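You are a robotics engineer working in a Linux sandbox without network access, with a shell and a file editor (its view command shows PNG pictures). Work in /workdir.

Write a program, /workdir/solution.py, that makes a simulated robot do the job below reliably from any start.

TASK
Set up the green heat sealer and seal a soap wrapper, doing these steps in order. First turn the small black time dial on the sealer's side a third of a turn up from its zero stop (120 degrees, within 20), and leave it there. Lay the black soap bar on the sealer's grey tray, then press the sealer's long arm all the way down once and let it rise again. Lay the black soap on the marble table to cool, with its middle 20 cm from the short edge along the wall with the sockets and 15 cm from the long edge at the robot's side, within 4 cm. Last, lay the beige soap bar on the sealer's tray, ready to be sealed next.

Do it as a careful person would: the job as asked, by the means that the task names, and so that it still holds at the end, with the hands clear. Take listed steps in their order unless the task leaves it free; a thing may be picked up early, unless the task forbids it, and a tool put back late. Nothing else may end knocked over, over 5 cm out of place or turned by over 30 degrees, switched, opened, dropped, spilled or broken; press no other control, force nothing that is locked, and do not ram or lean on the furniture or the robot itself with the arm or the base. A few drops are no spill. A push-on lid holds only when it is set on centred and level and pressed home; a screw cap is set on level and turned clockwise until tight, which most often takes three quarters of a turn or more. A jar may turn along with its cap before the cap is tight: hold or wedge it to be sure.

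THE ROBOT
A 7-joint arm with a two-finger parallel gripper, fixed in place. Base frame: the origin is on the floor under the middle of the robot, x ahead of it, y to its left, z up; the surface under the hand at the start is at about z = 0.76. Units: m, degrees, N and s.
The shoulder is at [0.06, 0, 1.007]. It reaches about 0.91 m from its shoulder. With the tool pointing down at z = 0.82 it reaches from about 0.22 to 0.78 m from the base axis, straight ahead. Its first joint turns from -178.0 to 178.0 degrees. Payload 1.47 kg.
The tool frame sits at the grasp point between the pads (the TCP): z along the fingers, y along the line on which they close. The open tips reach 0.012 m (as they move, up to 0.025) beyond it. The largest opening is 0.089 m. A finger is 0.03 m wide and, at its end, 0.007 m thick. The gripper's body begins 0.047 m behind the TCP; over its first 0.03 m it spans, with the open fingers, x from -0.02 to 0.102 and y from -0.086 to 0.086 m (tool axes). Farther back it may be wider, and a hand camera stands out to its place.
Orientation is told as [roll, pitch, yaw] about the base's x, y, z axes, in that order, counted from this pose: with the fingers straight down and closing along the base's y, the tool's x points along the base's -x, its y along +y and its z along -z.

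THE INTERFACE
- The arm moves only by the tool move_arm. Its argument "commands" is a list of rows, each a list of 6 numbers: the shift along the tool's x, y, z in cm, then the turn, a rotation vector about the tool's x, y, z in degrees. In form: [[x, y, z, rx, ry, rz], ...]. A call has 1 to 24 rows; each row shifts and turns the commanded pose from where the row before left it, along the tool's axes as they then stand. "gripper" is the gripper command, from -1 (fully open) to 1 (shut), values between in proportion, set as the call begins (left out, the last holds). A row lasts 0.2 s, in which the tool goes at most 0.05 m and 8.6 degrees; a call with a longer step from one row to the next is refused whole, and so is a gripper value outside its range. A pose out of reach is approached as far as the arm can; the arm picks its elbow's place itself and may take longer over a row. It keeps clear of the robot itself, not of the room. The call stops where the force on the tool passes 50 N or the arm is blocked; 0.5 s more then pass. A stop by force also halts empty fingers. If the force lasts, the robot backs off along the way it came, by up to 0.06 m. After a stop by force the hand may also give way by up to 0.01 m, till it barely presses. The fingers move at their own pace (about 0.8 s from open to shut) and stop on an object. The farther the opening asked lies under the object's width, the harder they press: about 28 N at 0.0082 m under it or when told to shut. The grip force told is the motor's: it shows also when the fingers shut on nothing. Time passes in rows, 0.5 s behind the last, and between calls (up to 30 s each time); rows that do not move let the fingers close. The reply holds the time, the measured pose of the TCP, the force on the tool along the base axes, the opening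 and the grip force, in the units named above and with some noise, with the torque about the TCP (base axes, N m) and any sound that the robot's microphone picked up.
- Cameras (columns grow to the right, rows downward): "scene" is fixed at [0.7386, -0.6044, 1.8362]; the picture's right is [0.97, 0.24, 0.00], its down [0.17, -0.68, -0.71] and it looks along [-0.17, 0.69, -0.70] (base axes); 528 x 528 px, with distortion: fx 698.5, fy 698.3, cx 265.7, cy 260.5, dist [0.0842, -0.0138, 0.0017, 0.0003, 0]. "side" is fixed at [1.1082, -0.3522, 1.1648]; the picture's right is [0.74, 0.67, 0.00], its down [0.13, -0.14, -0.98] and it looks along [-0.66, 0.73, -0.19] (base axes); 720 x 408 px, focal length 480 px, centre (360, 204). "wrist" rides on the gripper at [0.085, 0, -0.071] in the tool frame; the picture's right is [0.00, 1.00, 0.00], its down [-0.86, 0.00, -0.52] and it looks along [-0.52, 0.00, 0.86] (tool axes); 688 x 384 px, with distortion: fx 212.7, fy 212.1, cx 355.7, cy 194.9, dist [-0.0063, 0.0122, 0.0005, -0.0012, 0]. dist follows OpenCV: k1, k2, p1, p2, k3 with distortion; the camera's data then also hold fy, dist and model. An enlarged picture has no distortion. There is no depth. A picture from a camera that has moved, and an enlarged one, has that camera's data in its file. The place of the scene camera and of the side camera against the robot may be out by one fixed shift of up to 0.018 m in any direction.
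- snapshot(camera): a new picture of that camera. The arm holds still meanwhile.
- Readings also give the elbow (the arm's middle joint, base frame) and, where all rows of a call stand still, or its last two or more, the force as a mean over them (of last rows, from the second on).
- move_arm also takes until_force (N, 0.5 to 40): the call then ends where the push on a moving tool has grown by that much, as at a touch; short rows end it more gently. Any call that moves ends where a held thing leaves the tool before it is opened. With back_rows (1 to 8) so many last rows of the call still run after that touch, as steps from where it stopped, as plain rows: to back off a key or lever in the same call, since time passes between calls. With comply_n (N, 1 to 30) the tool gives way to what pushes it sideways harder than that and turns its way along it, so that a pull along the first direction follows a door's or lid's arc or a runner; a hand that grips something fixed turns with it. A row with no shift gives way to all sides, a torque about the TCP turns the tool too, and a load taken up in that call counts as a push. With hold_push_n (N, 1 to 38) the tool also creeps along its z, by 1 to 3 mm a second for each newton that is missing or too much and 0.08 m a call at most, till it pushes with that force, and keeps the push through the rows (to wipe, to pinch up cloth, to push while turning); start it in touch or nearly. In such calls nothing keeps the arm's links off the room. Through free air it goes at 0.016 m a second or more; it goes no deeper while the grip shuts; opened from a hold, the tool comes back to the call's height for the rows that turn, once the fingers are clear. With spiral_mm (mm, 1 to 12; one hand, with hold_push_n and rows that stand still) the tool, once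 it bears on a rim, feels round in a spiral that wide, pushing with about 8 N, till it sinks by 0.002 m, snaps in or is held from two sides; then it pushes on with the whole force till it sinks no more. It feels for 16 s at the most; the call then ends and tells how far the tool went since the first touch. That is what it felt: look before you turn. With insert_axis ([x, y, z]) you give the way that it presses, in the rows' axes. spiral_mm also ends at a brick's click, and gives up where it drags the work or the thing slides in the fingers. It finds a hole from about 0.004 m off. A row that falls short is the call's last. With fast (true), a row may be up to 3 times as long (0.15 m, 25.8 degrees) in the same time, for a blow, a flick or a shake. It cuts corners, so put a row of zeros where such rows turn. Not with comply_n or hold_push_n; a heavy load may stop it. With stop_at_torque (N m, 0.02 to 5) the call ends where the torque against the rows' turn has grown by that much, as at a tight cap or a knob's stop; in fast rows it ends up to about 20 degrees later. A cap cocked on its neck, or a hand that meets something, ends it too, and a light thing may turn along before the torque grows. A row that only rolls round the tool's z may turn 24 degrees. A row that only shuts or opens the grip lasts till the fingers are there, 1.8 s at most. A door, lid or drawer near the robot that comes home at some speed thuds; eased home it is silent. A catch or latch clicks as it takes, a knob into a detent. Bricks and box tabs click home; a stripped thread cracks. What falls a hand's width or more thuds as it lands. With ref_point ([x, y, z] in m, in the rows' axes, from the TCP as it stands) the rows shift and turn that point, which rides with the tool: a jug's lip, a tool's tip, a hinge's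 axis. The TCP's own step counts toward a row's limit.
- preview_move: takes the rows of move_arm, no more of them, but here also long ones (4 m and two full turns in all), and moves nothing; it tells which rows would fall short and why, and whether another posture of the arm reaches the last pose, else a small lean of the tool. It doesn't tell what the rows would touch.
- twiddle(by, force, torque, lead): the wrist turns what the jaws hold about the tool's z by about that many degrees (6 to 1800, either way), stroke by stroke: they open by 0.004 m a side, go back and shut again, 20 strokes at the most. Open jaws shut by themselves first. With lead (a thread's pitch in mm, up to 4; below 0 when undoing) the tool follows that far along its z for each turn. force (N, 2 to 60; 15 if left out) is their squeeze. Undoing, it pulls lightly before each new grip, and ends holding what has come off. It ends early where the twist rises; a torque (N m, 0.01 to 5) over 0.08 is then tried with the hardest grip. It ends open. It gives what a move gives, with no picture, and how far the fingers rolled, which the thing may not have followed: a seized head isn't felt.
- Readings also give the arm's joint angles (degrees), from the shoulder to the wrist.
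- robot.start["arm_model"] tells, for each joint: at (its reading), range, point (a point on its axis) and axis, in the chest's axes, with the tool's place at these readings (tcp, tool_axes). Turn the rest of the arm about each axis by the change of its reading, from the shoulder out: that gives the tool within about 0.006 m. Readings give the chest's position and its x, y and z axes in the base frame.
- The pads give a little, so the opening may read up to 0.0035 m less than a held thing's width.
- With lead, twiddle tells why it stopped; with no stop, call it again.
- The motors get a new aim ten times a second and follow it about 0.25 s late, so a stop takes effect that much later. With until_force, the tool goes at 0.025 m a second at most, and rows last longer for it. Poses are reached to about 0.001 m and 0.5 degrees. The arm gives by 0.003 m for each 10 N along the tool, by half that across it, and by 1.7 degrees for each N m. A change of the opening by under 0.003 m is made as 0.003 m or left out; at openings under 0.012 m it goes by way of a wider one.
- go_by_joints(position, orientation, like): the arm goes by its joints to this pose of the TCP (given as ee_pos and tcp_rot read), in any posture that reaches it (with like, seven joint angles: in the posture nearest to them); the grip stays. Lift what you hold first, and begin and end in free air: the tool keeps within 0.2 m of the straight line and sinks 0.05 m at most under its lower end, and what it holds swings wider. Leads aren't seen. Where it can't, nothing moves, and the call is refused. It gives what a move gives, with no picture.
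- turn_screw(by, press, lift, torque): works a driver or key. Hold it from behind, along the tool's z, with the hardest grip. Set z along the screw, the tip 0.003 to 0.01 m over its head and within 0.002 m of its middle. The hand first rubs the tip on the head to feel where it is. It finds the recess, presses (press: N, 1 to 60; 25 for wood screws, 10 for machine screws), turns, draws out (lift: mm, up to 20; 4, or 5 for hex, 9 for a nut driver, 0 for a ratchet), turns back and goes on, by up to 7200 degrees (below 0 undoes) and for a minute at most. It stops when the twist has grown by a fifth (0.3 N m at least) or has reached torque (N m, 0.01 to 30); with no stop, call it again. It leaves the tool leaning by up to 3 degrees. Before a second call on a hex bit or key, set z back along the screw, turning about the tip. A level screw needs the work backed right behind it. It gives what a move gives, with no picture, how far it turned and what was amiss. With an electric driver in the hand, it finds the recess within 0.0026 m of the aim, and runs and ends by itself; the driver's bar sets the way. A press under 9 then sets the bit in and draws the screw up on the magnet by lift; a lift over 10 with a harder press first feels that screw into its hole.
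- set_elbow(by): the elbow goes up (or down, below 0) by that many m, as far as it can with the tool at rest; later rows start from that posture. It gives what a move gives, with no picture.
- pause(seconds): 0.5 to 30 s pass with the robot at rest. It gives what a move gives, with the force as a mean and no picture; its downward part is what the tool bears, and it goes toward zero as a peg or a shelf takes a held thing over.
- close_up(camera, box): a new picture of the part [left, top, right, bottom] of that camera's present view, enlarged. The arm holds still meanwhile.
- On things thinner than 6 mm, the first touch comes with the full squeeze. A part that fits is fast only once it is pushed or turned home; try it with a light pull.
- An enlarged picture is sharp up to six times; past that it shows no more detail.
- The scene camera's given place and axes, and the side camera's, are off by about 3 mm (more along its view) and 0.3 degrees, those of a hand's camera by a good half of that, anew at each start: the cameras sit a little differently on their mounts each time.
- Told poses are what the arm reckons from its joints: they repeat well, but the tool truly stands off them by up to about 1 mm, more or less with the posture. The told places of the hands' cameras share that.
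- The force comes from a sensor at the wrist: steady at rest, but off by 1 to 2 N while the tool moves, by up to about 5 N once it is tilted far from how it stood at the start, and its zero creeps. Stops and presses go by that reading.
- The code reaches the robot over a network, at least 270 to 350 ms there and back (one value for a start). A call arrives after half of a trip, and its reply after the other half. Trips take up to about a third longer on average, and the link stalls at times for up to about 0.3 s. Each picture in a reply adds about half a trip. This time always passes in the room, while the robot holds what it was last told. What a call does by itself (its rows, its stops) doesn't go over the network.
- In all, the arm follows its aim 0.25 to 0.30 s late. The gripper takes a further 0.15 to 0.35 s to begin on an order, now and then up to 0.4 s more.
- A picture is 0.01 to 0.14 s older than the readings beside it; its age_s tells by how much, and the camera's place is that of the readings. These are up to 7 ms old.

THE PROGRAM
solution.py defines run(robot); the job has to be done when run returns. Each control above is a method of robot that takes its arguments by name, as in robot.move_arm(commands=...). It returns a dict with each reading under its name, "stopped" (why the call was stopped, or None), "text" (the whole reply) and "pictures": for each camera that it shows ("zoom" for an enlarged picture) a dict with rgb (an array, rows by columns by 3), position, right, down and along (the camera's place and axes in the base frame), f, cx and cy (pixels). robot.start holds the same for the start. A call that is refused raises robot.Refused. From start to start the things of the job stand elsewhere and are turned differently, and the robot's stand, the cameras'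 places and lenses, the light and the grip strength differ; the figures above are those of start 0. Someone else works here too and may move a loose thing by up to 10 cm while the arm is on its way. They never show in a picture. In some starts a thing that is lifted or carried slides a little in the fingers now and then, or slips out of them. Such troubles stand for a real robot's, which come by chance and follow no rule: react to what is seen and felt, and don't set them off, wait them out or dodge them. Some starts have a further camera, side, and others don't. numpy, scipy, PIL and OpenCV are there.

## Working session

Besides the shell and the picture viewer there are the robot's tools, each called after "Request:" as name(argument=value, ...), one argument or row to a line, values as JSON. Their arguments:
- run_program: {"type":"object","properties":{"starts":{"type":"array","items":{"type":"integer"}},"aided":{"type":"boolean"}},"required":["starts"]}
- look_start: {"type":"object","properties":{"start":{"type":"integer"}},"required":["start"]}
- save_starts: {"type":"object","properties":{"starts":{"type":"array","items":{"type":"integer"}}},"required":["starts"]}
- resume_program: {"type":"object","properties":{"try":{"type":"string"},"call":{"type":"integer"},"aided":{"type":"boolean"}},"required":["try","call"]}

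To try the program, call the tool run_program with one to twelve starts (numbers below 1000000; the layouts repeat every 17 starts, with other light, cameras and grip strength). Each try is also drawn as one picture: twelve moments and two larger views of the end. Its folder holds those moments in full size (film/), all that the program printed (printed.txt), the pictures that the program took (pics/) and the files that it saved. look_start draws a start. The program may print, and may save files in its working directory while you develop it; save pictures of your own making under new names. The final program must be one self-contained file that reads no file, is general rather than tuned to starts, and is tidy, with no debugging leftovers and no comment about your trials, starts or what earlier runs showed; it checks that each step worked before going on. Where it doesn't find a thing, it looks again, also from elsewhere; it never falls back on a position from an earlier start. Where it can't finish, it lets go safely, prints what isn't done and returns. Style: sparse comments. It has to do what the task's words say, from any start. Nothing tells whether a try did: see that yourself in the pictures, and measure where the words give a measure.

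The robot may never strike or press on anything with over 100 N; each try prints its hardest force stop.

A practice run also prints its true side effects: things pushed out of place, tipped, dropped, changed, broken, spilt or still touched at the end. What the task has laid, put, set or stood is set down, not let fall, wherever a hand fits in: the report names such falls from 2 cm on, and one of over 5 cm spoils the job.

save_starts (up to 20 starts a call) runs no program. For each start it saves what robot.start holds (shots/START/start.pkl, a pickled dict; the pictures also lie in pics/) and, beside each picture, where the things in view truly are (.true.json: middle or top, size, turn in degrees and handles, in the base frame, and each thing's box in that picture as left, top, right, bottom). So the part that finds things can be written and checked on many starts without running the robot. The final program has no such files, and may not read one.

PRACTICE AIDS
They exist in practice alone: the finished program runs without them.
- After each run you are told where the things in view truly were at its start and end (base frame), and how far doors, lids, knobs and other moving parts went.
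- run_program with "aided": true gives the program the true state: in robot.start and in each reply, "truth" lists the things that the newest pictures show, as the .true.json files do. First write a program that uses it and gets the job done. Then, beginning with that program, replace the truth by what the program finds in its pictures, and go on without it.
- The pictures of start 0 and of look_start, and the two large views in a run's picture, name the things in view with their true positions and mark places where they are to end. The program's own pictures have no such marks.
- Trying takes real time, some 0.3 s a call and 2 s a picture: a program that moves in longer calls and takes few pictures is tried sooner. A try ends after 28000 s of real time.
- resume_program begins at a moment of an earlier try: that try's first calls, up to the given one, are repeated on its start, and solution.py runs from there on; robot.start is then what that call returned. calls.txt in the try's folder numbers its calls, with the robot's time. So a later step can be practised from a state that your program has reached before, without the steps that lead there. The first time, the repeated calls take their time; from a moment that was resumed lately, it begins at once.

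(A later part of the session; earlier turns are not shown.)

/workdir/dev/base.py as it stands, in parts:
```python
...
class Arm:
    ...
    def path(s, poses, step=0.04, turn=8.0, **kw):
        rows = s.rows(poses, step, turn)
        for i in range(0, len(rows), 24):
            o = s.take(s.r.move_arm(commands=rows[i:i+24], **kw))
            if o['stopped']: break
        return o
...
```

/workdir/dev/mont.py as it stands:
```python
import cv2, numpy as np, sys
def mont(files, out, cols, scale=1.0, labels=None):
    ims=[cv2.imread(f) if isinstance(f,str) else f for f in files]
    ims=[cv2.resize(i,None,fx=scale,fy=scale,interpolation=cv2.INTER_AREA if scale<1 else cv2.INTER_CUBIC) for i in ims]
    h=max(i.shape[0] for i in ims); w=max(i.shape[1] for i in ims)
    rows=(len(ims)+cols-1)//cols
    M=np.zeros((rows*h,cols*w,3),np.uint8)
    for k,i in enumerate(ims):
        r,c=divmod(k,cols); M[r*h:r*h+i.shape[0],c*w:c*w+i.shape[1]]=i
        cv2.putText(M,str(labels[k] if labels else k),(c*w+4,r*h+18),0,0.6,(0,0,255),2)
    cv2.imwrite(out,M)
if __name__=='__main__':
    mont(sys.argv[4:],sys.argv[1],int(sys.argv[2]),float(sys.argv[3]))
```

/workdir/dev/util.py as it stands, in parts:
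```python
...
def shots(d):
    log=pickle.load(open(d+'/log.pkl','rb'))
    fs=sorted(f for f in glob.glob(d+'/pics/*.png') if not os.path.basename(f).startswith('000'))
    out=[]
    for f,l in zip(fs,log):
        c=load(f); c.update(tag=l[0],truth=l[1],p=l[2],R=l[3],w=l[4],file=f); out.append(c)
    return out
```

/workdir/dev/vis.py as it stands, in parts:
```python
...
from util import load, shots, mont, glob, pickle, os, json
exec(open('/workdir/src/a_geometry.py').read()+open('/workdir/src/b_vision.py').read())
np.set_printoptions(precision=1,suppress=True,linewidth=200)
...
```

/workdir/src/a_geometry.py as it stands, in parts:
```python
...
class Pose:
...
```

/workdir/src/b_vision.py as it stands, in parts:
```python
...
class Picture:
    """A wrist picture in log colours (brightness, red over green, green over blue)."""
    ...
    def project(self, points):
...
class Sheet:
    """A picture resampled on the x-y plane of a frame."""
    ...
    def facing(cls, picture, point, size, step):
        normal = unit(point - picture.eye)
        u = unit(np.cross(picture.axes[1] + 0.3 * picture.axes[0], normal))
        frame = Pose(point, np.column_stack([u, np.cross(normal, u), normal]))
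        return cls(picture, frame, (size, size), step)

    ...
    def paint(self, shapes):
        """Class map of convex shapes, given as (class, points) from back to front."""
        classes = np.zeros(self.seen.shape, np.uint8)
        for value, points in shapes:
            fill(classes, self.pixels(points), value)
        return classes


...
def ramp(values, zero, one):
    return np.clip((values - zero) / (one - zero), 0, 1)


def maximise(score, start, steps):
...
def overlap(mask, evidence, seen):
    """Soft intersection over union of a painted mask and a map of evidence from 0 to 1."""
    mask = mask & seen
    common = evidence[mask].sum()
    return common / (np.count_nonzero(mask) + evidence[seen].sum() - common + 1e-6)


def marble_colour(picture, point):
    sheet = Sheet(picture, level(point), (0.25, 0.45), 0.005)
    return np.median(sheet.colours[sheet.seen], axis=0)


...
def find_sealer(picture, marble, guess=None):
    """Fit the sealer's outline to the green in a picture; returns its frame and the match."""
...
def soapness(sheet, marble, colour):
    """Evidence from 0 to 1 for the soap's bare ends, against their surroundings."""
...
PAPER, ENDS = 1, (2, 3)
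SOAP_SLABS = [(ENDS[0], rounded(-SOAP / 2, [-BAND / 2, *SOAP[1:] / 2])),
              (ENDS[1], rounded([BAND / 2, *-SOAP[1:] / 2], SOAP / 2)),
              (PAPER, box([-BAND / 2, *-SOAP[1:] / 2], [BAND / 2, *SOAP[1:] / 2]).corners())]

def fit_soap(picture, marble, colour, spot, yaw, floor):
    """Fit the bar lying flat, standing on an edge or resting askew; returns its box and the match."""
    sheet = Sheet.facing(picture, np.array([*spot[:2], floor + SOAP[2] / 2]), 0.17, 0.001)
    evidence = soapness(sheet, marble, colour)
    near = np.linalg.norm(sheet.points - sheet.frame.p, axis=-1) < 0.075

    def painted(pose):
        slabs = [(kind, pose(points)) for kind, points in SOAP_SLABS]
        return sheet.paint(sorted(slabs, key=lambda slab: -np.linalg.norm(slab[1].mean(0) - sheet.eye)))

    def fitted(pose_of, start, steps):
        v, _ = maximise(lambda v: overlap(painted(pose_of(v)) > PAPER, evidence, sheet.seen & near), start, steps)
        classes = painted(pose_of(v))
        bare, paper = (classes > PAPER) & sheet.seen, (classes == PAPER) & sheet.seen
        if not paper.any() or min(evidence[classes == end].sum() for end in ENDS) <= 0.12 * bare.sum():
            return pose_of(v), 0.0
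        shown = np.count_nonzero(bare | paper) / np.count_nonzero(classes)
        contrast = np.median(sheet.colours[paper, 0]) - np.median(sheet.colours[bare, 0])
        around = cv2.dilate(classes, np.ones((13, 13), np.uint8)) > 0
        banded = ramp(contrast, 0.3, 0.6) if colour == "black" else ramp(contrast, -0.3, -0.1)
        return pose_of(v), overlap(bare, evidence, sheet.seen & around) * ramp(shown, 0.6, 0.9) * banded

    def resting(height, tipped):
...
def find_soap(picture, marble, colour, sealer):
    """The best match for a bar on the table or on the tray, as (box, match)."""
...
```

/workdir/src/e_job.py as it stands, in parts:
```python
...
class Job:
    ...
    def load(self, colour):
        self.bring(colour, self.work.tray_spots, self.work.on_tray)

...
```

```bash
cd /workdir; L=runs/009_start12/dev.log; awk '/^> load black/,0' $L | head -48 | grep -v -E "snapshot|beige" | cut -c1-200; echo; echo ==== 5; awk '/^> load black/,0' runs/009_start5/dev.log | grep -v -E "beige|> (travel|go_to|transfer|bring)|find_sealer|lever_angle" | sed -E "s/\('sealer time', [0-9.]+\), //; s/\('sealer arm', [0-9.]+\), //" | head -78 | cut -c1-190
```

```text
> load black
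  > bring black
    < plan_grasp ['black'] <[0.2794 0.052  0.7884] h10.4 t-12.0 l0.0 w0.055 o0.077>
    > transfer black <[0.2794 0.052  0.7884] h10.4 t-12.0 l0.0 w0.055 o0.077>
      > pick black <[0.2794 0.052  0.7884] h10.4 t-12.0 l0.0 w0.055 o0.077>
        > travel <[0.2794 0.052  0.8884] h10.4 t-12.0 l0.0 w0.055 o0.077> 0.0770
          #44 move_ 16 {'gripper': -0.73} t 87.5 [0.279, 0.0529, 0.8882] F [-0.1, -0.3, -0.1] w 0.0769 q [16, -35, -2, 160, -1, 67, 4]  
        < find_soap ['black'] (<[0.2767 0.052  0.7716] h8.8 t-0.0 l0.0>, 0.6903)
        #46 move_ 5  t 90.2 [0.2794, 0.0525, 0.8229] F [-0.2, -0.3, 0.3] w 0.0769 q [15, -24, -3, 165, 0, 52, 4]  
        < find_soap ['black'] (<[0.2775 0.0532 0.7716] h7.4 t-0.0 l0.0>, 0.7108)
        #48 move_ 1  t 92.3 [0.2797, 0.0535, 0.823] F [-0.3, -0.2, 0.1] w 0.0769 q [15, -25, -3, 165, 0, 51, 5]  
        #49 move_ 12 {'until_force': 5} t 95.5 [0.2798, 0.0535, 0.7889] F [-0.1, -0.3, 0.2] w 0.0769 q [15, -17, -3, 167, 0, 42, 5]  
        < find_soap ['black'] (None, 0.0000)
      > rise 0.0770
        #51 move_ 1 {'gripper': -0.73} t 97.5 [0.2799, 0.0535, 0.7891] F [-0.05, -0.16, 0.22] w 0.0769 q [15, -18, -3, 167, 0, 42, 5]  
        #52 move_ 3  t 99.0 [0.2799, 0.0535, 0.8238] F [-0.1, -0.1, 0.2] w 0.0769 q [15, -25, -2, 165, 0, 52, 5]  
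        #53 move_ 2  t 100.3 [0.2797, 0.0536, 0.8885] F [-0.1, -0.2, 0.4] w 0.0769 q [16, -35, -3, 160, -1, 67, 6]  
      < find_soap ['black'] (<[0.2757 0.0523 0.7716] h8.8 t-0.0 l0.0>, 0.6814)
    < plan_grasp ['black'] <[0.2781 0.0526 0.788 ] h8.8 t-12.0 l0.0 w0.055 o0.077>
    > transfer black <[0.2781 0.0526 0.788 ] h8.8 t-12.0 l0.0 w0.055 o0.077>
      > pick black <[0.2781 0.0526 0.788 ] h8.8 t-12.0 l0.0 w0.055 o0.077>
        > travel <[0.2781 0.0526 0.888 ] h8.8 t-12.0 l0.0 w0.055 o0.077> 0.0770
          #55 move_ 2 {'gripper': -0.73} t 102.8 [0.2787, 0.053, 0.8883] F [0.0, -0.2, 0.0] w 0.0769 q [16, -34, -3, 159, -1, 67, 6]  
        < find_soap ['black'] (<[0.2765 0.0517 0.7716] h9.8 t-0.0 l0.0>, 0.6961)
        #57 move_ 5  t 105.6 [0.2787, 0.0517, 0.8227] F [-0.1, -0.2, 0.3] w 0.0769 q [16, -25, -4, 165, -1, 52, 4]  
        < find_soap ['black'] (<[0.2771 0.0526 0.7716] h8.1 t-0.0 l0.0>, 0.7156)
        #59 move_ 1  t 107.5 [0.2797, 0.0523, 0.8229] F [-0.2, 0.0, 0.2] w 0.0769 q [16, -25, -4, 165, -1, 52, 5]  
        #60 move_ 12 {'until_force': 5} t 110.8 [0.2803, 0.0532, 0.7888] F [-0.3, -0.1, 0.2] w 0.0769 q [16, -17, -4, 167, -1, 42, 5]  
        < find_soap ['black'] (<[0.2857 0.0592 0.783 ] h172.4 t4.1 l-13.3>, 0.6340)
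      > rise 0.0770
        #62 move_ 1 {'gripper': -0.73} t 112.8 [0.2803, 0.0531, 0.7888] F [-0.26, -0.18, -0.02] w 0.0769 q [16, -17, -4, 167, -1, 42, 5]  
        #63 move_ 3  t 114.2 [0.2802, 0.0527, 0.8241] F [0.0, -0.3, 0.1] w 0.0769 q [16, -25, -3, 165, -1, 52, 6]  
        #64 move_ 2  t 115.6 [0.2795, 0.0529, 0.8887] F [-0.2, -0.3, -0.3] w 0.0769 q [16, -35, -3, 160, -1, 67, 6]  

==== 5
> load black
    < plan_grasp ['black'] <[ 0.3839 -0.0898  0.7894] h0.6 t18.0 l0.0 w0.055 o0.077>
      > pick black <[ 0.3839 -0.0898  0.7894] h0.6 t18.0 l0.0 w0.055 o0.077>
          #44 move_ 16 {'gripper': -0.73} t 86.3 [0.3848, -0.0902, 0.8882] F [0.0, -0.2, -1.0] w 0.0772 q [4, -34, -27, 165, -16, 30, -8]  
        #45 snapshot [('soap bar', [0.385, -0.092, 0.772], 1.0, 0), ('soap bar', [0.48, 0.018, 0.772], -177.0, 0)]
        < find_soap ['black'] (<[ 0.3863 -0.0903  0.7718] h1.8 t-0.0 l0.0>, 0.8093)
        #46 move_ 5  t 89.0 [0.3833, -0.0908, 0.8242] F [0.0, -0.4, -0.9] w 0.0772 q [8, -20, -32, 169, -15, 12, -12]  
        #47 snapshot [('soap bar', [0.385, -0.092, 0.772], 1.0, 0), ('soap bar', [0.48, 0.018, 0.772], -177.0, 0)]
        < find_soap ['black'] (<[ 0.3858 -0.0905  0.7718] h1.5 t-0.0 l0.0>, 0.7923)
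        #48 move_ 1  t 90.8 [0.3826, -0.0908, 0.8246] F [0.1, -0.3, -0.8] w 0.0772 q [8, -20, -33, 169, -15, 12, -12]  
        #49 move_ 12 {'until_force': 5} t 94.0 [0.3821, -0.0906, 0.7892] F [0.1, -0.3, -0.8] w 0.0772 q [22, -11, -45, 170, -6, 1, -18]  
        #50 snapshot [('soap bar', [0.385, -0.092, 0.772], 1.0, 0), ('soap bar', [0.48, 0.018, 0.772], -177.0, 0)]
        < find_soap ['black'] (<[ 0.3856 -0.091   0.7718] h1.3 t-0.0 l0.0>, 0.7572)
        #51 move_ 1 {'gripper': 1.0} t 97.0 [0.3824, -0.0907, 0.7896] F [0.22, -0.39, -0.63] w 0.0553 q [23, -11, -45, 170, -6, 1, -19]  
      < pick ['black'] <[ 0.3821 -0.0906  0.7891] h1.5 t18.0 l0.0 w0.055 o0.077>
      > lay black <[ 0.3821 -0.0906  0.7891] h1.5 t18.0 l0.0 w0.055 o0.077>
        #52 move_ 5  t 98.8 [0.3821, -0.0912, 0.8247] F [0.2, -0.2, -2.0] w 0.0553 q [8, -20, -33, 170, -14, 12, -13]  
        > carry black <[0.75   0.2251 0.8821] h30.2 t18.0 l0.0>
          #53 move_ 19  t 100.9 [0.5123, 0.0228, 0.8436] F [0.1, 0.0, -0.7] w 0.0385 q [32, 0, -29, 147, 10, 15, -18]  stopped in row 7: the held thing left the tool; the commanded pose is n
        < carry ['black'] False
      < lay ['black'] False
      > rise 0.0690
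        #54 move_ 1 {'gripper': -0.55} t 102.9 [0.5126, 0.023, 0.8437] F [0.03, -0.29, -0.9] w 0.0688 q [32, 0, -29, 147, 10, 15, -18]  
        #55 move_ 3  t 104.3 [0.5126, 0.0229, 0.8786] F [0.1, -0.3, -1.0] w 0.0688 q [31, -6, -29, 145, 0, 22, -10]  
        #56 move_ 2  t 105.6 [0.5122, 0.0227, 0.9443] F [-0.1, 0.0, -1.0] w 0.0688 q [28, -14, -26, 141, -6, 34, -5]  
      #57 snapshot [('soap bar', [0.471, -0.03, 0.785], 3.0, 33), ('soap bar', [0.48, 0.018, 0.772], -177.0, 0)]
      < find_soap ['black'] (<[ 0.4726 -0.0276  0.7879] h4.7 t6.4 l29.0>, 0.7315)
    < plan_grasp ['black'] <[ 0.4729 -0.0387  0.806 ] h-86.5 t9.9 l6.5 w0.080 o0.089>
      > pick black <[ 0.4729 -0.0387  0.806 ] h-86.5 t9.9 l6.5 w0.080 o0.089>
          #58 move_ 16 {'gripper': -1.0} t 110.8 [0.4732, -0.0385, 0.9052] F [0.6, -0.1, 0.0] w 0.0887 q [8, -10, -10, 141, -16, 43, 96]  
        #59 snapshot [('soap bar', [0.471, -0.03, 0.785], 3.0, 33), ('soap bar', [0.48, 0.018, 0.772], -177.0, 0)]
        < find_soap ['black'] (<[ 0.4722 -0.0281  0.7718] h2.1 t-0.0 l0.0>, 0.7721)
    < plan_grasp ['black'] <[ 0.4724 -0.0312  0.785 ] h92.1 t35.0 l-0.0 w0.080 o0.089>
      > pick black <[ 0.4724 -0.0312  0.785 ] h92.1 t35.0 l-0.0 w0.080 o0.089>
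          #60 move_ 24 {'gripper': -1.0} t 118.0 [0.4719, -0.0324, 0.8865] F [-0.7, -0.3, -0.3] w 0.0887 q [72, -44, -88, 136, -14, 48, -82]  
          #61 move_ 3 {'gripper': -1.0} t 119.4 [0.4721, -0.0311, 0.8854] F [-1.1, 0.0, 0.2] w 0.0887 q [80, -48, -92, 129, -16, 59, -92]  
        #62 snapshot [('soap bar', [0.471, -0.03, 0.785], 3.0, 33), ('soap bar', [0.48, 0.018, 0.772], -177.0, 0)]
        < find_soap ['black'] (<[ 0.4685 -0.0293  0.7718] h3.7 t-0.0 l0.0>, 0.7736)
        #63 move_ 5  t 122.1 [0.4693, -0.0324, 0.8196] F [-1.2, 0.0, 0.5] w 0.0887 q [86, -51, -103, 131, -21, 52, -95]  
        #64 snapshot [('soap bar', [0.471, -0.03, 0.785], 3.0, 33), ('soap bar', [0.48, 0.018, 0.772], -177.0, 0)]
        < find_soap ['black'] (<[ 0.4689 -0.0292  0.7865] h2.9 t-6.0 l25.4>, 0.7269)
      > rise 0.0890
        #65 move_ 1 {'gripper': -1.0} t 124.1 [0.4693, -0.0326, 0.8199] F [-1.2, 0.02, 0.47] w 0.0887 q [86, -51, -103, 131, -21, 52, -95]  
        #66 move_ 3  t 125.5 [0.4685, -0.0328, 0.8553] F [-1.0, 0.1, 0.3] w 0.0887 q [82, -49, -97, 130, -18, 56, -94]  
        #67 move_ 2  t 126.7 [0.4688, -0.0335, 0.9204] F [-0.8, -0.3, 0.6] w 0.0887 q [77, -47, -87, 127, -14, 64, -92]  
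      #68 snapshot [('soap bar', [0.471, -0.03, 0.785], 3.0, 33), ('soap bar', [0.48, 0.018, 0.772], -177.0, 0)]
      < find_soap ['black'] (<[ 0.4685 -0.0285  0.7718] h3.1 t-0.0 l0.0>, 0.7854)
    < plan_grasp ['black'] <[ 0.4693 -0.0429  0.7842] h93.1 t26.0 l-0.0 w0.080 o0.089>
      > pick black <[ 0.4693 -0.0429  0.7842] h93.1 t26.0 l-0.0 w0.080 o0.089>
          #69 move_ 3 {'gripper': -1.0} t 129.6 [0.4692, -0.0423, 0.8834] F [-0.6, 0.0, 0.5] w 0.0887 q [79, -42, -90, 130, -20, 58, -90]  
        #70 snapshot [('soap bar', [0.471, -0.03, 0.785], 3.0, 33), ('soap bar', [0.48, 0.018, 0.772], -177.0, 0)]
        < find_soap ['black'] (<[ 0.4692 -0.0291  0.7718] h2.5 t-0.0 l0.0>, 0.7749)
        #71 move_ 5  t 132.4 [0.4701, -0.043, 0.8189] F [-0.8, -0.1, 0.7] w 0.0887 q [86, -44, -102, 133, -25, 49, -90]  
        #72 snapshot [('soap bar', [0.471, -0.03, 0.785], 3.0, 33), ('soap bar', [0.48, 0.018, 0.772], -177.0, 0)]
        < find_soap ['black'] (<[ 0.4691 -0.0294  0.7718] h3.2 t-0.0 l0.0>, 0.7111)
        #73 move_ 1  t 134.3 [0.4699, -0.0439, 0.8193] F [-0.5, 0.0, 0.5] w 0.0887 q [86, -44, -101, 133, -25, 49, -91]  
        #74 move_ 12 {'until_force': 5} t 137.5 [0.4702, -0.0441, 0.785] F [-0.6, 0.0, 0.6] w 0.0887 q [91, -46, -108, 133, -28, 45, -90]  
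        #75 snapshot [('soap bar', [0.471, -0.03, 0.785], 3.0, 33), ('soap bar', [0.48, 0.018, 0.772], -177.0, 0)]
        < find_soap ['black'] (<[ 0.4697 -0.0285  0.7718] h3.1 t-0.0 l0.0>, 0.7356)
        #76 move_ 1 {'gripper': 1.0} t 140.2 [0.4699, -0.0444, 0.7852] F [-0.57, -0.16, 0.63] w 0.08 q [91, -46, -108, 133, -28, 45, -90]  
      < pick ['black'] <[ 0.4699 -0.0438  0.7842] h93.2 t26.0 l0.0 w0.080 o0.089>
      > lay black <[ 0.4699 -0.0438  0.7842] h93.2 t26.0 l0.0 w0.080 o0.089>
        #77 move_ 5  t 142.0 [0.4702, -0.045, 0.8199] F [-0.5, 0.0, -0.7] w 0.08 q [86, -44, -101, 132, -25, 50, -90]  
        > carry black <[0.7486 0.2238 0.8772] h75.1 t26.0 l0.0>
          #78 move_ 15  t 145.9 [0.7475, 0.2253, 0.8779] F [-0.5, 0.1, -1.1] w 0.08 q [162, -60, -127, 66, -26, 56, -52]  
        < carry ['black'] True
        #79 snapshot [('soap bar', [0.751, 0.239, 0.874], -15.0, 28), ('soap bar', [0.48, 0.018, 0.772], -177.0, 0)]
        > lower <[0.7486 0.2238 0.8422] h75.1 t26.0 l0.0>
          #80 pause 0  t 147.8 [0.7475, 0.2248, 0.8779] F [-0.4, 0.0, -1.06] w 0.08 q [162, -60, -127, 66, -26, 56, -52]  
          #81 move_ 24 {'until_force': 4} t 152.9 [0.7487, 0.2233, 0.8452] F [-0.4, -0.3, 0.4] w 0.08 q [162, -63, -127, 68, -27, 53, -52]  stopped in row 22: the force on the tool changed b
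          #82 pause 0  t 154.2 [0.7487, 0.2233, 0.8452] F [-0.38, -0.19, 0.28] w 0.08 q [162, -63, -127, 68, -27, 53, -52]  
        < lower  0.0030
      < lay ['black'] True
      > rise 0.0890
        #83 move_ 1 {'gripper': -1.0} t 155.7 [0.7486, 0.2233, 0.8452] F [-0.42, -0.2, -0.03] w 0.0887 q [162, -63, -127, 68, -27, 53, -52]  
        #84 move_ 3  t 157.1 [0.7486, 0.2229, 0.8805] F [-0.7, -0.4, -0.3] w 0.0887 q [162, -61, -126, 66, -27, 56, -51]  
        #85 move_ 2  t 158.3 [0.7484, 0.224, 0.945] F [-1.0, 0.1, -0.5] w 0.0887 q [163, -58, -123, 60, -26, 64, -50]  
      #86 snapshot [('soap bar', [0.753, 0.24, 0.83], -15.0, 0), ('soap bar', [0.48, 0.018, 0.772], -177.0, 0)]
```

```bash
cd /workdir; awk '/^> seal/,0' runs/009_start5/dev.log | grep -E "#|on_tray|black" | sed -E "s/\('sealer time', [0-9.]+\), //; s/\('sealer arm', [0-9.]+\), //" | head -22 | cut -c1-170; python - <<'E'
import pickle,glob,numpy as np
np.set_printoptions(precision=4,suppress=True)
s=pickle.load(open('/workdir/shots/0/start.pkl','rb'))
for k,v in s['arm_model'].items(): print(k,np.array(v).tolist() if not isinstance(v,str) else v)
E
```

```text
          #87 move_ 12 {'gripper': -1.0} t 162.6 [0.602, 0.1668, 1.1507] F [0.0, -0.7, -2.1] w 0.0887 q [135, 11, -120, 105, 1, 50, 16]  
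        #88 go_by 0  t 165.8 [0.601, 0.1686, 1.1494] F [0.2, -0.7, -2.1] w 0.0887 q [33, -5, -11, 105, -15, 51, 27]  
      #89 snapshot [('soap bar', [0.753, 0.24, 0.83], -15.0, 0), ('soap bar', [0.48, 0.018, 0.772], -177.0, 0)]
      < find_soap ['black'] (<[0.755  0.2414 0.8298] h166.3 t-0.0 l0.0>, 0.7881)
    < inspect_sealer  ({black:<[0.755  0.2414 0.8298] h166.3 t-0.0 l0.0>}, 23)
      #90 move_ 22 {'gripper': 1.0} t 172.2 [0.7878, 0.3363, 1.0323] F [-0.3, -0.8, -2.4] w 0.0 q [28, 42, -3, 63, -9, 36, 17]  
    #91 move_ 3  t 173.6 [0.797, 0.3378, 1.0109] F [-0.5, -0.6, -2.3] w 0.0 q [28, 45, -3, 62, -9, 34, 16]  
    #92 move_ 15 {'until_force': 2} t 176.5 [0.8032, 0.3374, 0.9966] F [-0.5, -0.9, -1.9] w 0.0 q [27, 48, -2, 59, -8, 34, 16]  stopped in row 10: the force on the tool c
    #93 snapshot [('soap bar', [0.753, 0.24, 0.83], -15.0, 0), ('soap bar', [0.48, 0.018, 0.772], -177.0, 0)]
    < find_soap ['black'] (<[0.8143 0.1311 0.8354] h-14.8 t-34.0 l-23.7>, 0.5542)
    #94 move_ 4  t 179.1 [0.7864, 0.3377, 1.0312] F [-0.2, -0.8, -3.3] w 0.0 q [28, 42, -3, 63, -9, 36, 17]  
          #95 move_ 11 {'gripper': -1.0} t 182.1 [0.6007, 0.168, 1.1492] F [0.3, -0.6, -1.9] w 0.0885 q [29, -5, -8, 105, -15, 50, 27]  
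      #96 snapshot [('soap bar', [0.753, 0.24, 0.83], -15.0, 0), ('soap bar', [0.48, 0.018, 0.772], -177.0, 0)]
      < find_soap ['black'] (<[0.7548 0.2411 0.8298] h165.9 t-0.0 l0.0>, 0.7959)
    < inspect_sealer  ({black:<[0.7548 0.2411 0.8298] h165.9 t-0.0 l0.0>}, 23)
      #97 move_ 22 {'gripper': 1.0} t 188.6 [0.7873, 0.3363, 1.0311] F [0.0, -0.8, -2.6] w 0.0 q [28, 42, -2, 63, -10, 36, 17]  
    #98 move_ 3  t 190.0 [0.7965, 0.3378, 1.0097] F [-0.1, -0.8, -2.5] w 0.0 q [27, 45, -2, 61, -10, 34, 17]  
    #99 move_ 15 {'until_force': 2} t 192.8 [0.8031, 0.3379, 0.9966] F [-0.2, -0.8, -2.2] w 0.0 q [27, 48, -2, 60, -10, 34, 17]  stopped in row 10: the force on the tool 
    #100 snapshot [('soap bar', [0.753, 0.24, 0.83], -15.0, 0), ('soap bar', [0.48, 0.018, 0.772], -177.0, 0)]
    < find_soap ['black'] (<[0.8148 0.1027 0.8001] h-13.4 t-28.2 l-30.7>, 0.5575)
    #101 move_ 4  t 195.6 [0.7863, 0.3376, 1.0324] F [-0.1, -1.0, -2.6] w 0.0 q [27, 42, -2, 63, -10, 36, 17]  
          #102 move_ 11 {'gripper': -1.0} t 198.6 [0.6011, 0.1672, 1.1494] F [0.4, -0.7, -1.9] w 0.0887 q [28, -5, -7, 105, -15, 51, 27]  
at [42.88, -18.25, -1.69, 99.23, -0.53, 98.99, -138.79]
range [[-175.0, 175.0], [-116.0, 118.0], [-175.0, 175.0], [-3.0, 181.0], [-175.0, 175.0], [-95.0, 178.0], [-175.0, 175.0]]
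point [[0.06, 0.0, 0.0], [0.06, 0.0, 0.0], [-0.0072, -0.0624, 0.2783], [0.0303, -0.0296, 0.2947], [0.2762, 0.1846, 0.4249], [0.2762, 0.1846, 0.4249], [0.3334, 0.2347, 0.3279]]
axis [[0.0, 0.0, 1.0], [-0.6804, 0.7328, 0.0], [-0.2295, -0.2131, 0.9497], [-0.6597, 0.7515, 0.0092], [0.7432, 0.6505, 0.1567], [-0.6586, 0.7525, 0.0002], [0.0002, 0.0003, -1.0]]
slides [False, False, False, False, False, False, False]
tcp [0.3335, 0.2347, 0.1781]
tool_axes [[-1.0, 0.0003, -0.0002], [0.0003, 1.0, 0.0003], [0.0002, 0.0003, -1.0]]
```

```bash
cd /workdir; cat > dev/stats.py <<'E'
"""Match of find_soap against its error, from dev logs."""
import sys,glob,re,numpy as np
rows=[]
for pat in sys.argv[1:]:
  for f in glob.glob('/workdir/runs/%s_start*/dev.log'%pat):
    tr=[]
    for l in open(f):
        if 'snapshot' in l:
            n=l.split()[0]; tr=[(np.array(eval(m[0])),float(m[2])) for m in re.findall(r"'soap bar', (\[[^\]]*\]), ([-0-9.]+), ([0-9]+)",l)]
        m=re.search(r"find_soap \['(\w+)'\] \(<\[([^\]]*)\] h(\S+) t(\S+) l(\S+)>, ([0-9.]+)",l)
        if m and float(m[6])>0.3:
            p=np.array(m[2].split(),float); e=min([np.linalg.norm(p-t[0]) for t in tr]+[1])
            rows.append((m[1],float(m[6]),e,abs(float(m[4]))+abs(float(m[5]))>0.5,f.split('/')[-2],n))
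for c in ('black','beige'):
  for ask in (False,True):
    print(c,'askew' if ask else 'flat')
    for lo,hi in ((.3,.5),(.5,.55),(.55,.6),(.6,.65),(.65,.7),(.7,.75),(.75,1)):
        e=np.array([r[2] for r in rows if r[0]==c and r[3]==ask and lo<r[1]<=hi])
        if len(e): print('  %.2f-%.2f n=%d  <6mm %d  6-12 %d  12-30 %d  false %d'%(lo,hi,len(e),(e<.006).sum(),((e>=.006)&(e<.012)).sum(),((e>=.012)&(e<.03)).sum(),(e>=.03).sum()))
print([(r[0],r[1],round(r[2],3),r[4],r[5]) for r in rows if r[1]>0.55 and r[2]>0.012][:24])
E
python dev/stats.py 008 009
```

```text
black flat
  0.30-0.50 n=11  <6mm 1  6-12 1  12-30 0  false 9
  0.50-0.55 n=9  <6mm 0  6-12 0  12-30 0  false 9
  0.55-0.60 n=25  <6mm 0  6-12 0  12-30 0  false 25
  0.60-0.65 n=54  <6mm 2  6-12 0  12-30 0  false 52
  0.65-0.70 n=27  <6mm 26  6-12 0  12-30 0  false 1
  0.70-0.75 n=27  <6mm 24  6-12 1  12-30 2  false 0
  0.75-1.00 n=96  <6mm 90  6-12 2  12-30 4  false 0
black askew
  0.30-0.50 n=4  <6mm 0  6-12 0  12-30 0  false 4
  0.50-0.55 n=5  <6mm 0  6-12 0  12-30 0  false 5
  0.55-0.60 n=13  <6mm 0  6-12 0  12-30 0  false 13
  0.60-0.65 n=40  <6mm 0  6-12 0  12-30 4  false 36
  0.65-0.70 n=1  <6mm 0  6-12 0  12-30 1  false 0
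  0.70-0.75 n=2  <6mm 2  6-12 0  12-30 0  false 0
beige flat
  0.30-0.50 n=3  <6mm 1  6-12 2  12-30 0  false 0
  0.50-0.55 n=3  <6mm 3  6-12 0  12-30 0  false 0
  0.55-0.60 n=1  <6mm 1  6-12 0  12-30 0  false 0
  0.60-0.65 n=1  <6mm 0  6-12 0  12-30 1  false 0
  0.65-0.70 n=3  <6mm 2  6-12 1  12-30 0  false 0
  0.70-0.75 n=8  <6mm 4  6-12 4  12-30 0  false 0
  0.75-1.00 n=209  <6mm 207  6-12 2  12-30 0  false 0
beige askew
  0.30-0.50 n=5  <6mm 0  6-12 1  12-30 4  false 0
[('black', 0.562, np.float64(0.181), '008_start1', '#108'), ('black', 0.5869, np.float64(0.127), '008_start1', '#115'), ('black', 0.5528, np.float64(0.122), '009_start3', '#58'), ('black', 0.6137, np.float64(0.193), '009_start3', '#105'), ('black', 0.6095, np.float64(0.194), '009_start3', '#112'), ('black', 0.6032, np.float64(0.191), '009_start3', '#114'), ('black', 0.5938, np.float64(0.195), '009_start3', '#116'), ('black', 0.594, np.float64(0.194), '009_start3', '#119'), ('black', 0.5925, np.float64(0.196), '009_start3', '#124'), ('black', 0.583, np.float64(0.195), '009_start3', '#126'), ('black', 0.574, np.float64(0.194), '009_start3', '#128'), ('black', 0.5601, np.float64(0.196), '009_start3', '#131'), ('black', 0.5531, np.float64(0.201), '009_start3', '#143'), ('black', 0.6013, np.float64(0.191), '009_start3', '#152'), ('black', 0.6206, np.float64(0.184), '009_start3', '#155'), ('black', 0.594, np.float64(0.191), '009_start3', '#174'), ('black', 0.5958, np.float64(0.193), '009_start3', '#176'), ('black', 0.5918, np.float64(0.196), '009_start3', '#179'), ('black', 0.5935, np.float64(0.195), '009_start3', '#184'), ('black', 0.6059, np.float64(0.197), '009_start3', '#246'), ('black', 0.6017, np.float64(0.198), '009_start3', '#248'), ('black', 0.5902, np.float64(0.199), '009_start3', '#251'), ('black',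 0.5938, np.float64(0.198), '009_start3', '#256'), ('black', 0.7721, np.float64(0.013), '009_start5', '#59')]
```

```bash
cd /workdir; cat dev/util.py; cat > dev/t12.py <<'E'
import sys,glob,re,pickle
sys.path.insert(0,'/workdir/dev')
from util import shots
exec(''.join(open(f).read() for f in sorted(glob.glob('/workdir/src/[a-d]_*.py'))))
from collections import Counter
cnt=Counter(); ex={}
for f in glob.glob('/workdir/runs/00[89]_start*/dev.log'):
    k=-1
    for l in open(f):
        if 'snapshot' in l or 'close_up' in l:
            k+=1; tr=[np.array(eval(m[0])) for m in re.findall(r"'soap bar', (\[[^\]]*\]), ([-0-9.]+), ([0-9]+)",l)]
        m=re.search(r"find_soap \['(\w+)'\] \(<\[([^\]]*)\] h(\S+) t(\S+) l(\S+)>, ([0-9.]+)",l)
        if m and float(m[6])>0.5:
            p=np.array(m[2].split(),float); e=min(np.linalg.norm(p-t) for t in tr)
            if e>0.03:
                key=(m[1],round(p[0]/.05)*.05,round(p[1]/.05)*.05); cnt[key]+=1
                if key not in ex or float(m[6])>ex[key][0]: ex[key]=(float(m[6]),f[:-8],k,p)
ims=[]
for key,c in cnt.most_common():
    print(key,c,ex[key])
    _,d,k,p=ex[key]; s=shots(d)[k]; P=Picture(s,Pose(s['p'],s['R']),s['w']); im=np.array(s['rgb']).copy()
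    u=P.project(p).astype(int); cv2.circle(im,tuple(int(v) for v in u),6,(255,0,0),2); ims.append(im)
ims=(ims+[0*ims[0]]*4)[:4]
cv2.imwrite('/workdir/dev/m1.png',np.vstack([np.hstack(ims[:2]),np.hstack(ims[2:])])[...,::-1])
E
cd dev; python t12.py
```

```text
import sys, json, glob, os
sys.path.insert(0,'/workdir/dev')
from base import *
from mont import mont
def load(f):
    f=f.replace('.png','').replace('.json','')
    c=json.load(open(f+'.json')); c={k:(np.array(v) if isinstance(v,list) else v) for k,v in c.items()}
    c['rgb']=cv2.imread(f+'.png')[...,::-1].copy(); return c
def rect(c, axis, val, r0, r1, res, grid=0.01):
    ax=[i for i in range(3) if i!=axis]
    a=np.arange(r0[0],r0[1],res); b=np.arange(r1[1],r1[0],-res)
    A,B=np.meshgrid(a,b); P=np.zeros(A.shape+(3,)); P[...,ax[0]]=A; P[...,ax[1]]=B; P[...,axis]=val
    uv=project(c,P).astype(np.float32)
    im=cv2.remap(c['rgb'][...,::-1],uv[...,0],uv[...,1],cv2.INTER_CUBIC).copy()
    if grid:
        ov=im.copy()
        for g in np.arange(np.ceil(r0[0]/grid-1e-6)*grid,r0[1],grid):
            x=int(round((g-r0[0])/res)); cv2.line(ov,(x,0),(x,im.shape[0]),(255,0,0),1); cv2.putText(im,'%d'%round(g*1000),(x+1,10),0,0.33,(0,0,255),1);cv2.putText(ov,'%d'%round(g*1000),(x+1,10),0,0.33,(0,0,255),1)
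        for g in np.arange(np.ceil(r1[0]/grid-1e-6)*grid,r1[1],grid):
            y=int(round((r1[1]-g)/res)); cv2.line(ov,(0,y),(im.shape[1],y),(255,0,0),1); cv2.putText(im,'%d'%round(g*1000),(0,y-1),0,0.33,(0,0,255),1);cv2.putText(ov,'%d'%round(g*1000),(0,y-1),0,0.33,(0,0,255),1)
        im=cv2.addWeighted(im,0.7,ov,0.3,0)
    return im
def tri(obs):
    A=np.zeros((3,3)); b=np.zeros(3)
    for c,uv in obs:
        d=ray(c,np.array(uv,float)); d/=np.linalg.norm(d); M=np.eye(3)-np.outer(d,d); A+=M; b+=M@c['position']
    p=np.linalg.solve(A,b); return p,[np.round(project(c,p)-uv,1) for c,uv in obs]
def shots(d):
    log=pickle.load(open(d+'/log.pkl','rb'))
    fs=sorted(f for f in glob.glob(d+'/pics/*.png') if not os.path.basename(f).startswith('000'))
    out=[]
    for f,l in zip(fs,log):
        c=load(f); c.update(tag=l[0],truth=l[1],p=l[2],R=l[3],w=l[4],file=f); out.append(c)
    return out
('black', 0.8, 0.1) 84 (0.6502, '/workdir/runs/009_start6', 65, array([0.8137, 0.0762, 0.7709]))
('black', 0.8, 0.05) 48 (0.6321, '/workdir/runs/009_start2', 63, array([0.8101, 0.0745, 0.7708]))
('black', 0.8, 0.15000000000000002) 6 (0.5583, '/workdir/runs/009_start5', 28, array([0.8141, 0.1317, 0.8328]))
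('black', 0.8500000000000001, 0.05) 2 (0.5346, '/workdir/runs/009_start7', 14, array([0.8646, 0.0585, 0.7996]))
('black', 0.8500000000000001, -0.35000000000000003) 1 (0.521, '/workdir/runs/009_start5', 1, array([ 0.8488, -0.3677,  0.772 ]))
```

View /workdir/dev/m1.png

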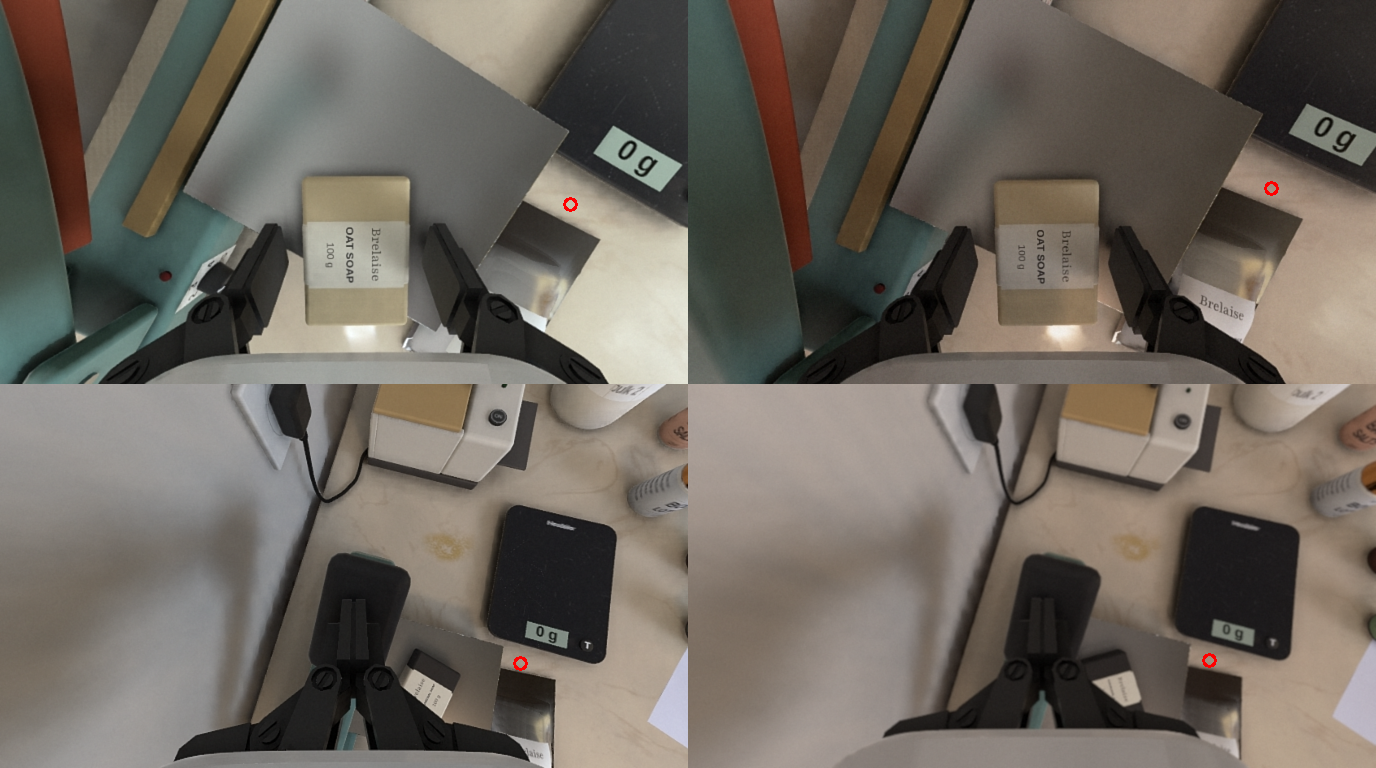

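```bash
cd /workdir; python - <<'E'
def sub(path, old, new):
    s=open(path).read()
    assert s.count(old)==1, (path, old[:50], s.count(old))
    open(path,'w').write(s.replace(old,new))
sub('src/b_vision.py', '''    def fitted(pose_of, start, steps):
        v, _ = maximise(lambda v: overlap(painted(pose_of(v)) > PAPER, evidence, sheet.seen & near), start, steps)
        classes = painted(pose_of(v))
        bare, paper = (classes > PAPER) & sheet.seen, (classes == PAPER) & sheet.seen
        if not paper.any() or min(evidence[classes == end].sum() for end in ENDS) <= 0.12 * bare.sum():
            return pose_of(v), 0.0
        shown = np.count_nonzero(bare | paper) / np.count_nonzero(classes)
        contrast = np.median(sheet.colours[paper, 0]) - np.median(sheet.colours[bare, 0])
        around = cv2.dilate(classes, np.ones((13, 13), np.uint8)) > 0
        banded = ramp(contrast, 0.3, 0.6) if colour == "black" else ramp(contrast, -0.3, -0.1)
        return pose_of(v), overlap(bare, evidence, sheet.seen & around) * ramp(shown, 0.6, 0.9) * banded
''', '''    def fitted(pose_of, start, steps):
        v, _ = maximise(lambda v: overlap(painted(pose_of(v)) > PAPER, evidence, sheet.seen & near), start, steps)
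        return pose_of(v), soap_match(sheet, evidence, painted(pose_of(v)), colour)
''')
sub('src/b_vision.py', '''def fit_soap(picture''', '''def widened(mask, cells):
    return cv2.dilate(mask.astype(np.uint8), np.ones((2 * cells + 1,) * 2, np.uint8)) > 0


def soap_match(sheet, evidence, classes, colour):
    """How well a painted bar explains the picture, from 0 to 1."""
    light = sheet.colours[..., 0]
    bare, paper = (classes > PAPER) & sheet.seen, (classes == PAPER) & sheet.seen
    if not paper.any() or min(evidence[classes == end].sum() for end in ENDS) <= 0.12 * bare.sum():
        return 0.0
    shown = np.count_nonzero(bare | paper) / np.count_nonzero(classes)
    match = overlap(bare, evidence, sheet.seen & widened(classes, 6)) * ramp(shown, 0.6, 0.9)
    contrast = np.median(light[paper]) - np.median(light[bare])
    if colour != "black":
        return match * ramp(contrast, -0.3, -0.1)

    # A light gap between two larger dark things has dark all round its ends.
    for end in ENDS:
        rim = widened(classes == end, 10) & ~widened(classes, 4) & sheet.seen
        dark = light[rim] < np.median(light[(classes == end) & sheet.seen]) + 0.25
        _DBG.append(dark.sum() / (dark.size + 1))
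    return match * ramp(contrast, 0.3, 0.6)


def fit_soap(picture''')
E
cat > dev/t13.py <<'E'
import sys,glob,re,pickle
sys.path.insert(0,'/workdir/dev')
from util import shots
exec(''.join(open(f).read() for f in sorted(glob.glob('/workdir/src/[a-d]_*.py'))))
_DBG=[]
rows=[]
for d in sorted(glob.glob('/workdir/runs/00[89]_start*'))+sorted(glob.glob('/workdir/runs/005_start*')):
    S=shots(d); P=Picture(S[0],Pose(S[0]['p'],S[0]['R']),S[0]['w']); m=marble_colour(P,[0.42,0.03,0.76]); sealer,_=find_sealer(P,m)
    for k,s in list(enumerate(S))[:45]:
        if 'zoom' in s['file']: continue
        P=Picture(s,Pose(s['p'],s['R']),s['w'])
        soap,match=find_soap(P,m,'black',sealer)
        if match<0.4: continue
        sheet=Sheet.facing(P,soap.p,0.17,0.001); ev=soapness(sheet,m,'black')
        slabs=[(kind,soap(pts)) for kind,pts in SOAP_SLABS]
        _DBG.clear(); soap_match(sheet,ev,sheet.paint(sorted(slabs,key=lambda s:-np.linalg.norm(s[1].mean(0)-sheet.eye))),'black')
        e=min([np.linalg.norm(soap.p-t.get('centre')) for t in s['truth'] if t['name']=='soap bar']+[1])
        rows.append((e<0.03,match,max(_DBG+[0]),d[-11:],k))
for ok in (True,False):
    r=np.array([x[1:3] for x in rows if x[0]==ok]); print(ok,len(r),'match',np.percentile(r[:,0],[0,5,50,95,100]).round(2),'dark',np.percentile(r[:,1],[0,5,25,50,75,95,100]).round(2))
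print([x for x in rows if not x[0] and x[2]<0.4]); print([x for x in rows if x[0] and x[2]>0.25])
E
cd dev; time python t13.py
```

```text
True 194 match [0.58 0.65 0.77 0.84 0.86] dark [0.   0.   0.   0.   0.   0.74 0.9 ]
False 73 match [0.41 0.46 0.59 0.62 0.63] dark [0.3  0.34 0.38 0.4  0.43 0.57 0.63]
[(np.False_, np.float64(0.5220772374203673), np.float64(0.3637362637362637), '009_start11', 14), (np.False_, np.float64(0.6275058810482351), np.float64(0.38613861386138615), '/009_start2', 25), (np.False_, np.float64(0.6095808176802806), np.float64(0.37831858407079644), '/009_start2', 26), (np.False_, np.float64(0.6138323707186631), np.float64(0.3818984547461369), '/009_start2', 27), (np.False_, np.float64(0.6157365859477008), np.float64(0.32084309133489464), '/009_start2', 28), (np.False_, np.float64(0.61011258357832), np.float64(0.3802672147995889), '/009_start2', 29), (np.False_, np.float64(0.6168990740618429), np.float64(0.3832199546485261), '/009_start2', 30), (np.False_, np.float64(0.5958187394118017), np.float64(0.39344262295081966), '/009_start2', 31), (np.False_, np.float64(0.6245382181024378), np.float64(0.35028901734104045), '/009_start2', 33), (np.False_, np.float64(0.6117712163167004), np.float64(0.3710174717368962), '/009_start2', 34), (np.False_, np.float64(0.6141357452007273), np.float64(0.3878241262683202), '/009_start2', 35), (np.False_, np.float64(0.6032039163036647), np.float64(0.3775055679287305), '/009_start2', 36), (np.False_, np.float64(0.6159318860868753), np.float64(0.3797752808988764), '/009_start2', 37), (np.False_, np.float64(0.6243169214112652), np.float64(0.3088942307692308), '/009_start2', 38), (np.False_, np.float64(0.6143054158058535), np.float64(0.36187563710499493), '/009_start2', 39), (np.False_, np.float64(0.6159194023855111), np.float64(0.38100436681222705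), '/009_start2', 40), (np.False_, np.float64(0.6053998709333862), np.float64(0.38116100766703176), '/009_start2', 41), (np.False_, np.float64(0.6195067854260375), np.float64(0.3888888888888889), '/009_start2', 42), (np.False_, np.float64(0.6235034250752887), np.float64(0.36477272727272725), '/009_start2', 43), (np.False_, np.float64(0.6220221963977494), np.float64(0.3802660753880266), '/009_start2', 44), (np.False_, np.float64(0.5548715266214732), np.float64(0.3926991150442478), '/009_start3', 14), (np.False_, np.float64(0.5529965365484336), np.float64(0.37679558011049724), '/009_start3', 16), (np.False_, np.float64(0.6105534883144087), np.float64(0.3953722334004024), '/009_start3', 26), (np.False_, np.float64(0.5899065185527024), np.float64(0.3924324324324324), '/009_start3', 31), (np.False_, np.float64(0.5797567575926106), np.float64(0.3901098901098901), '/009_start3', 32), (np.False_, np.float64(0.5776797511077838), np.float64(0.38949671772428884), '/009_start3', 33), (np.False_, np.float64(0.5176252024124931), np.float64(0.3993541442411195), '/009_start3', 35), (np.False_, np.float64(0.4882745086556212), np.float64(0.3774403470715835), '/009_start3', 40), (np.False_, np.float64(0.6021043880991889), np.float64(0.39779005524861877), '/009_start3', 41), (np.False_, np.float64(0.6244048931157601), np.float64(0.3524774774774775), '/009_start3', 42), (np.False_, np.float64(0.5903743592867875), np.float64(0.33633633633633636), '/009_start5', 21), (np.False_, np.float64(0.5995539020749374), np.float64(0.39018952062430323), '/009_start6', 40), (np.False_, np.float64(0.5480960969909405), np.float64(0.35333333333333333), '/009_start7', 14), (np.False_, np.float64(0.4528012572035747), np.float64(0.30179028132992325), '005_start12', 1)]
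[(np.True_, np.float64(0.6287384558181305), np.float64(0.655421686746988), '/008_start1', 14), (np.True_, np.float64(0.5809270802336486), np.float64(0.29859484777517564), '/008_start1', 22), (np.True_, np.float64(0.7862086706689987), np.float64(0.46271929824561403), '009_start12', 0), (np.True_, np.float64(0.6865981820438434), np.float64(0.7142857142857143), '009_start12', 10), (np.True_, np.float64(0.7082481039854488), np.float64(0.8881019830028328), '009_start12', 11), (np.True_, np.float64(0.6863637173909131), np.float64(0.7186732186732187), '009_start12', 13), (np.True_, np.float64(0.6944204106432118), np.float64(0.7263556116015133), '009_start12', 14), (np.True_, np.float64(0.7075715308894187), np.float64(0.8949579831932774), '009_start12', 15), (np.True_, np.float64(0.683503916459819), np.float64(0.7436224489795918), '009_start12', 17), (np.True_, np.float64(0.6954043595646296), np.float64(0.726027397260274), '009_start12', 18), (np.True_, np.float64(0.7089369735957709), np.float64(0.9022346368715084), '009_start12', 19), (np.True_, np.float64(0.68688933429627), np.float64(0.7180722891566265), '009_start12', 21), (np.True_, np.float64(0.6920976996527037), np.float64(0.7077294685990339), '009_start12', 22), (np.True_, np.float64(0.7129726500684036), np.float64(0.8910891089108911), '009_start12', 23), (np.True_, np.float64(0.6879229243001431), np.float64(0.7125307125307125), '009_start12', 25), (np.True_, np.float64(0.6926504057714059), np.float64(0.720754716981132), '009_start12', 26), (np.True_, np.float64(0.7137687838775741), np.float64(0.8836879432624114), '009_start12', 27), (np.True_, np.float64(0.6969535805093147), np.float64(0.7159090909090909), '009_start12', 29), (np.True_, np.float64(0.6847165068988779), np.float64(0.7203389830508474), '009_start12', 30),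 (np.True_, np.float64(0.7047281375331776), np.float64(0.8908839779005525), '009_start12', 31), (np.True_, np.float64(0.692125264656277), np.float64(0.7158671586715867), '009_start12', 33), (np.True_, np.float64(0.6900573764728712), np.float64(0.7222222222222222), '009_start12', 34), (np.True_, np.float64(0.7098243002000829), np.float64(0.8879432624113475), '009_start12', 35), (np.True_, np.float64(0.6873697662511429), np.float64(0.7310606060606061), '009_start12', 37), (np.True_, np.float64(0.6957478673776061), np.float64(0.7075588599752168), '009_start12', 38), (np.True_, np.float64(0.706554000293487), np.float64(0.8923959827833573), '009_start12', 39), (np.True_, np.float64(0.6932427031003634), np.float64(0.7269279393173198), '009_start12', 41), (np.True_, np.float64(0.694023411641052), np.float64(0.7094430992736077), '009_start12', 42), (np.True_, np.float64(0.713223193307484), np.float64(0.8968481375358166), '009_start12', 43), (np.True_, np.float64(0.6412688538573232), np.float64(0.27835051546391754), '/009_start4', 19), (np.True_, np.float64(0.77984167148416), np.float64(0.4633333333333333), '005_start12', 0), (np.True_, np.float64(0.7420641802130704), np.float64(0.518140589569161), '005_start12', 6)]
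real	2m24.367s
user	2m21.789s
sys	0m1.411s
```

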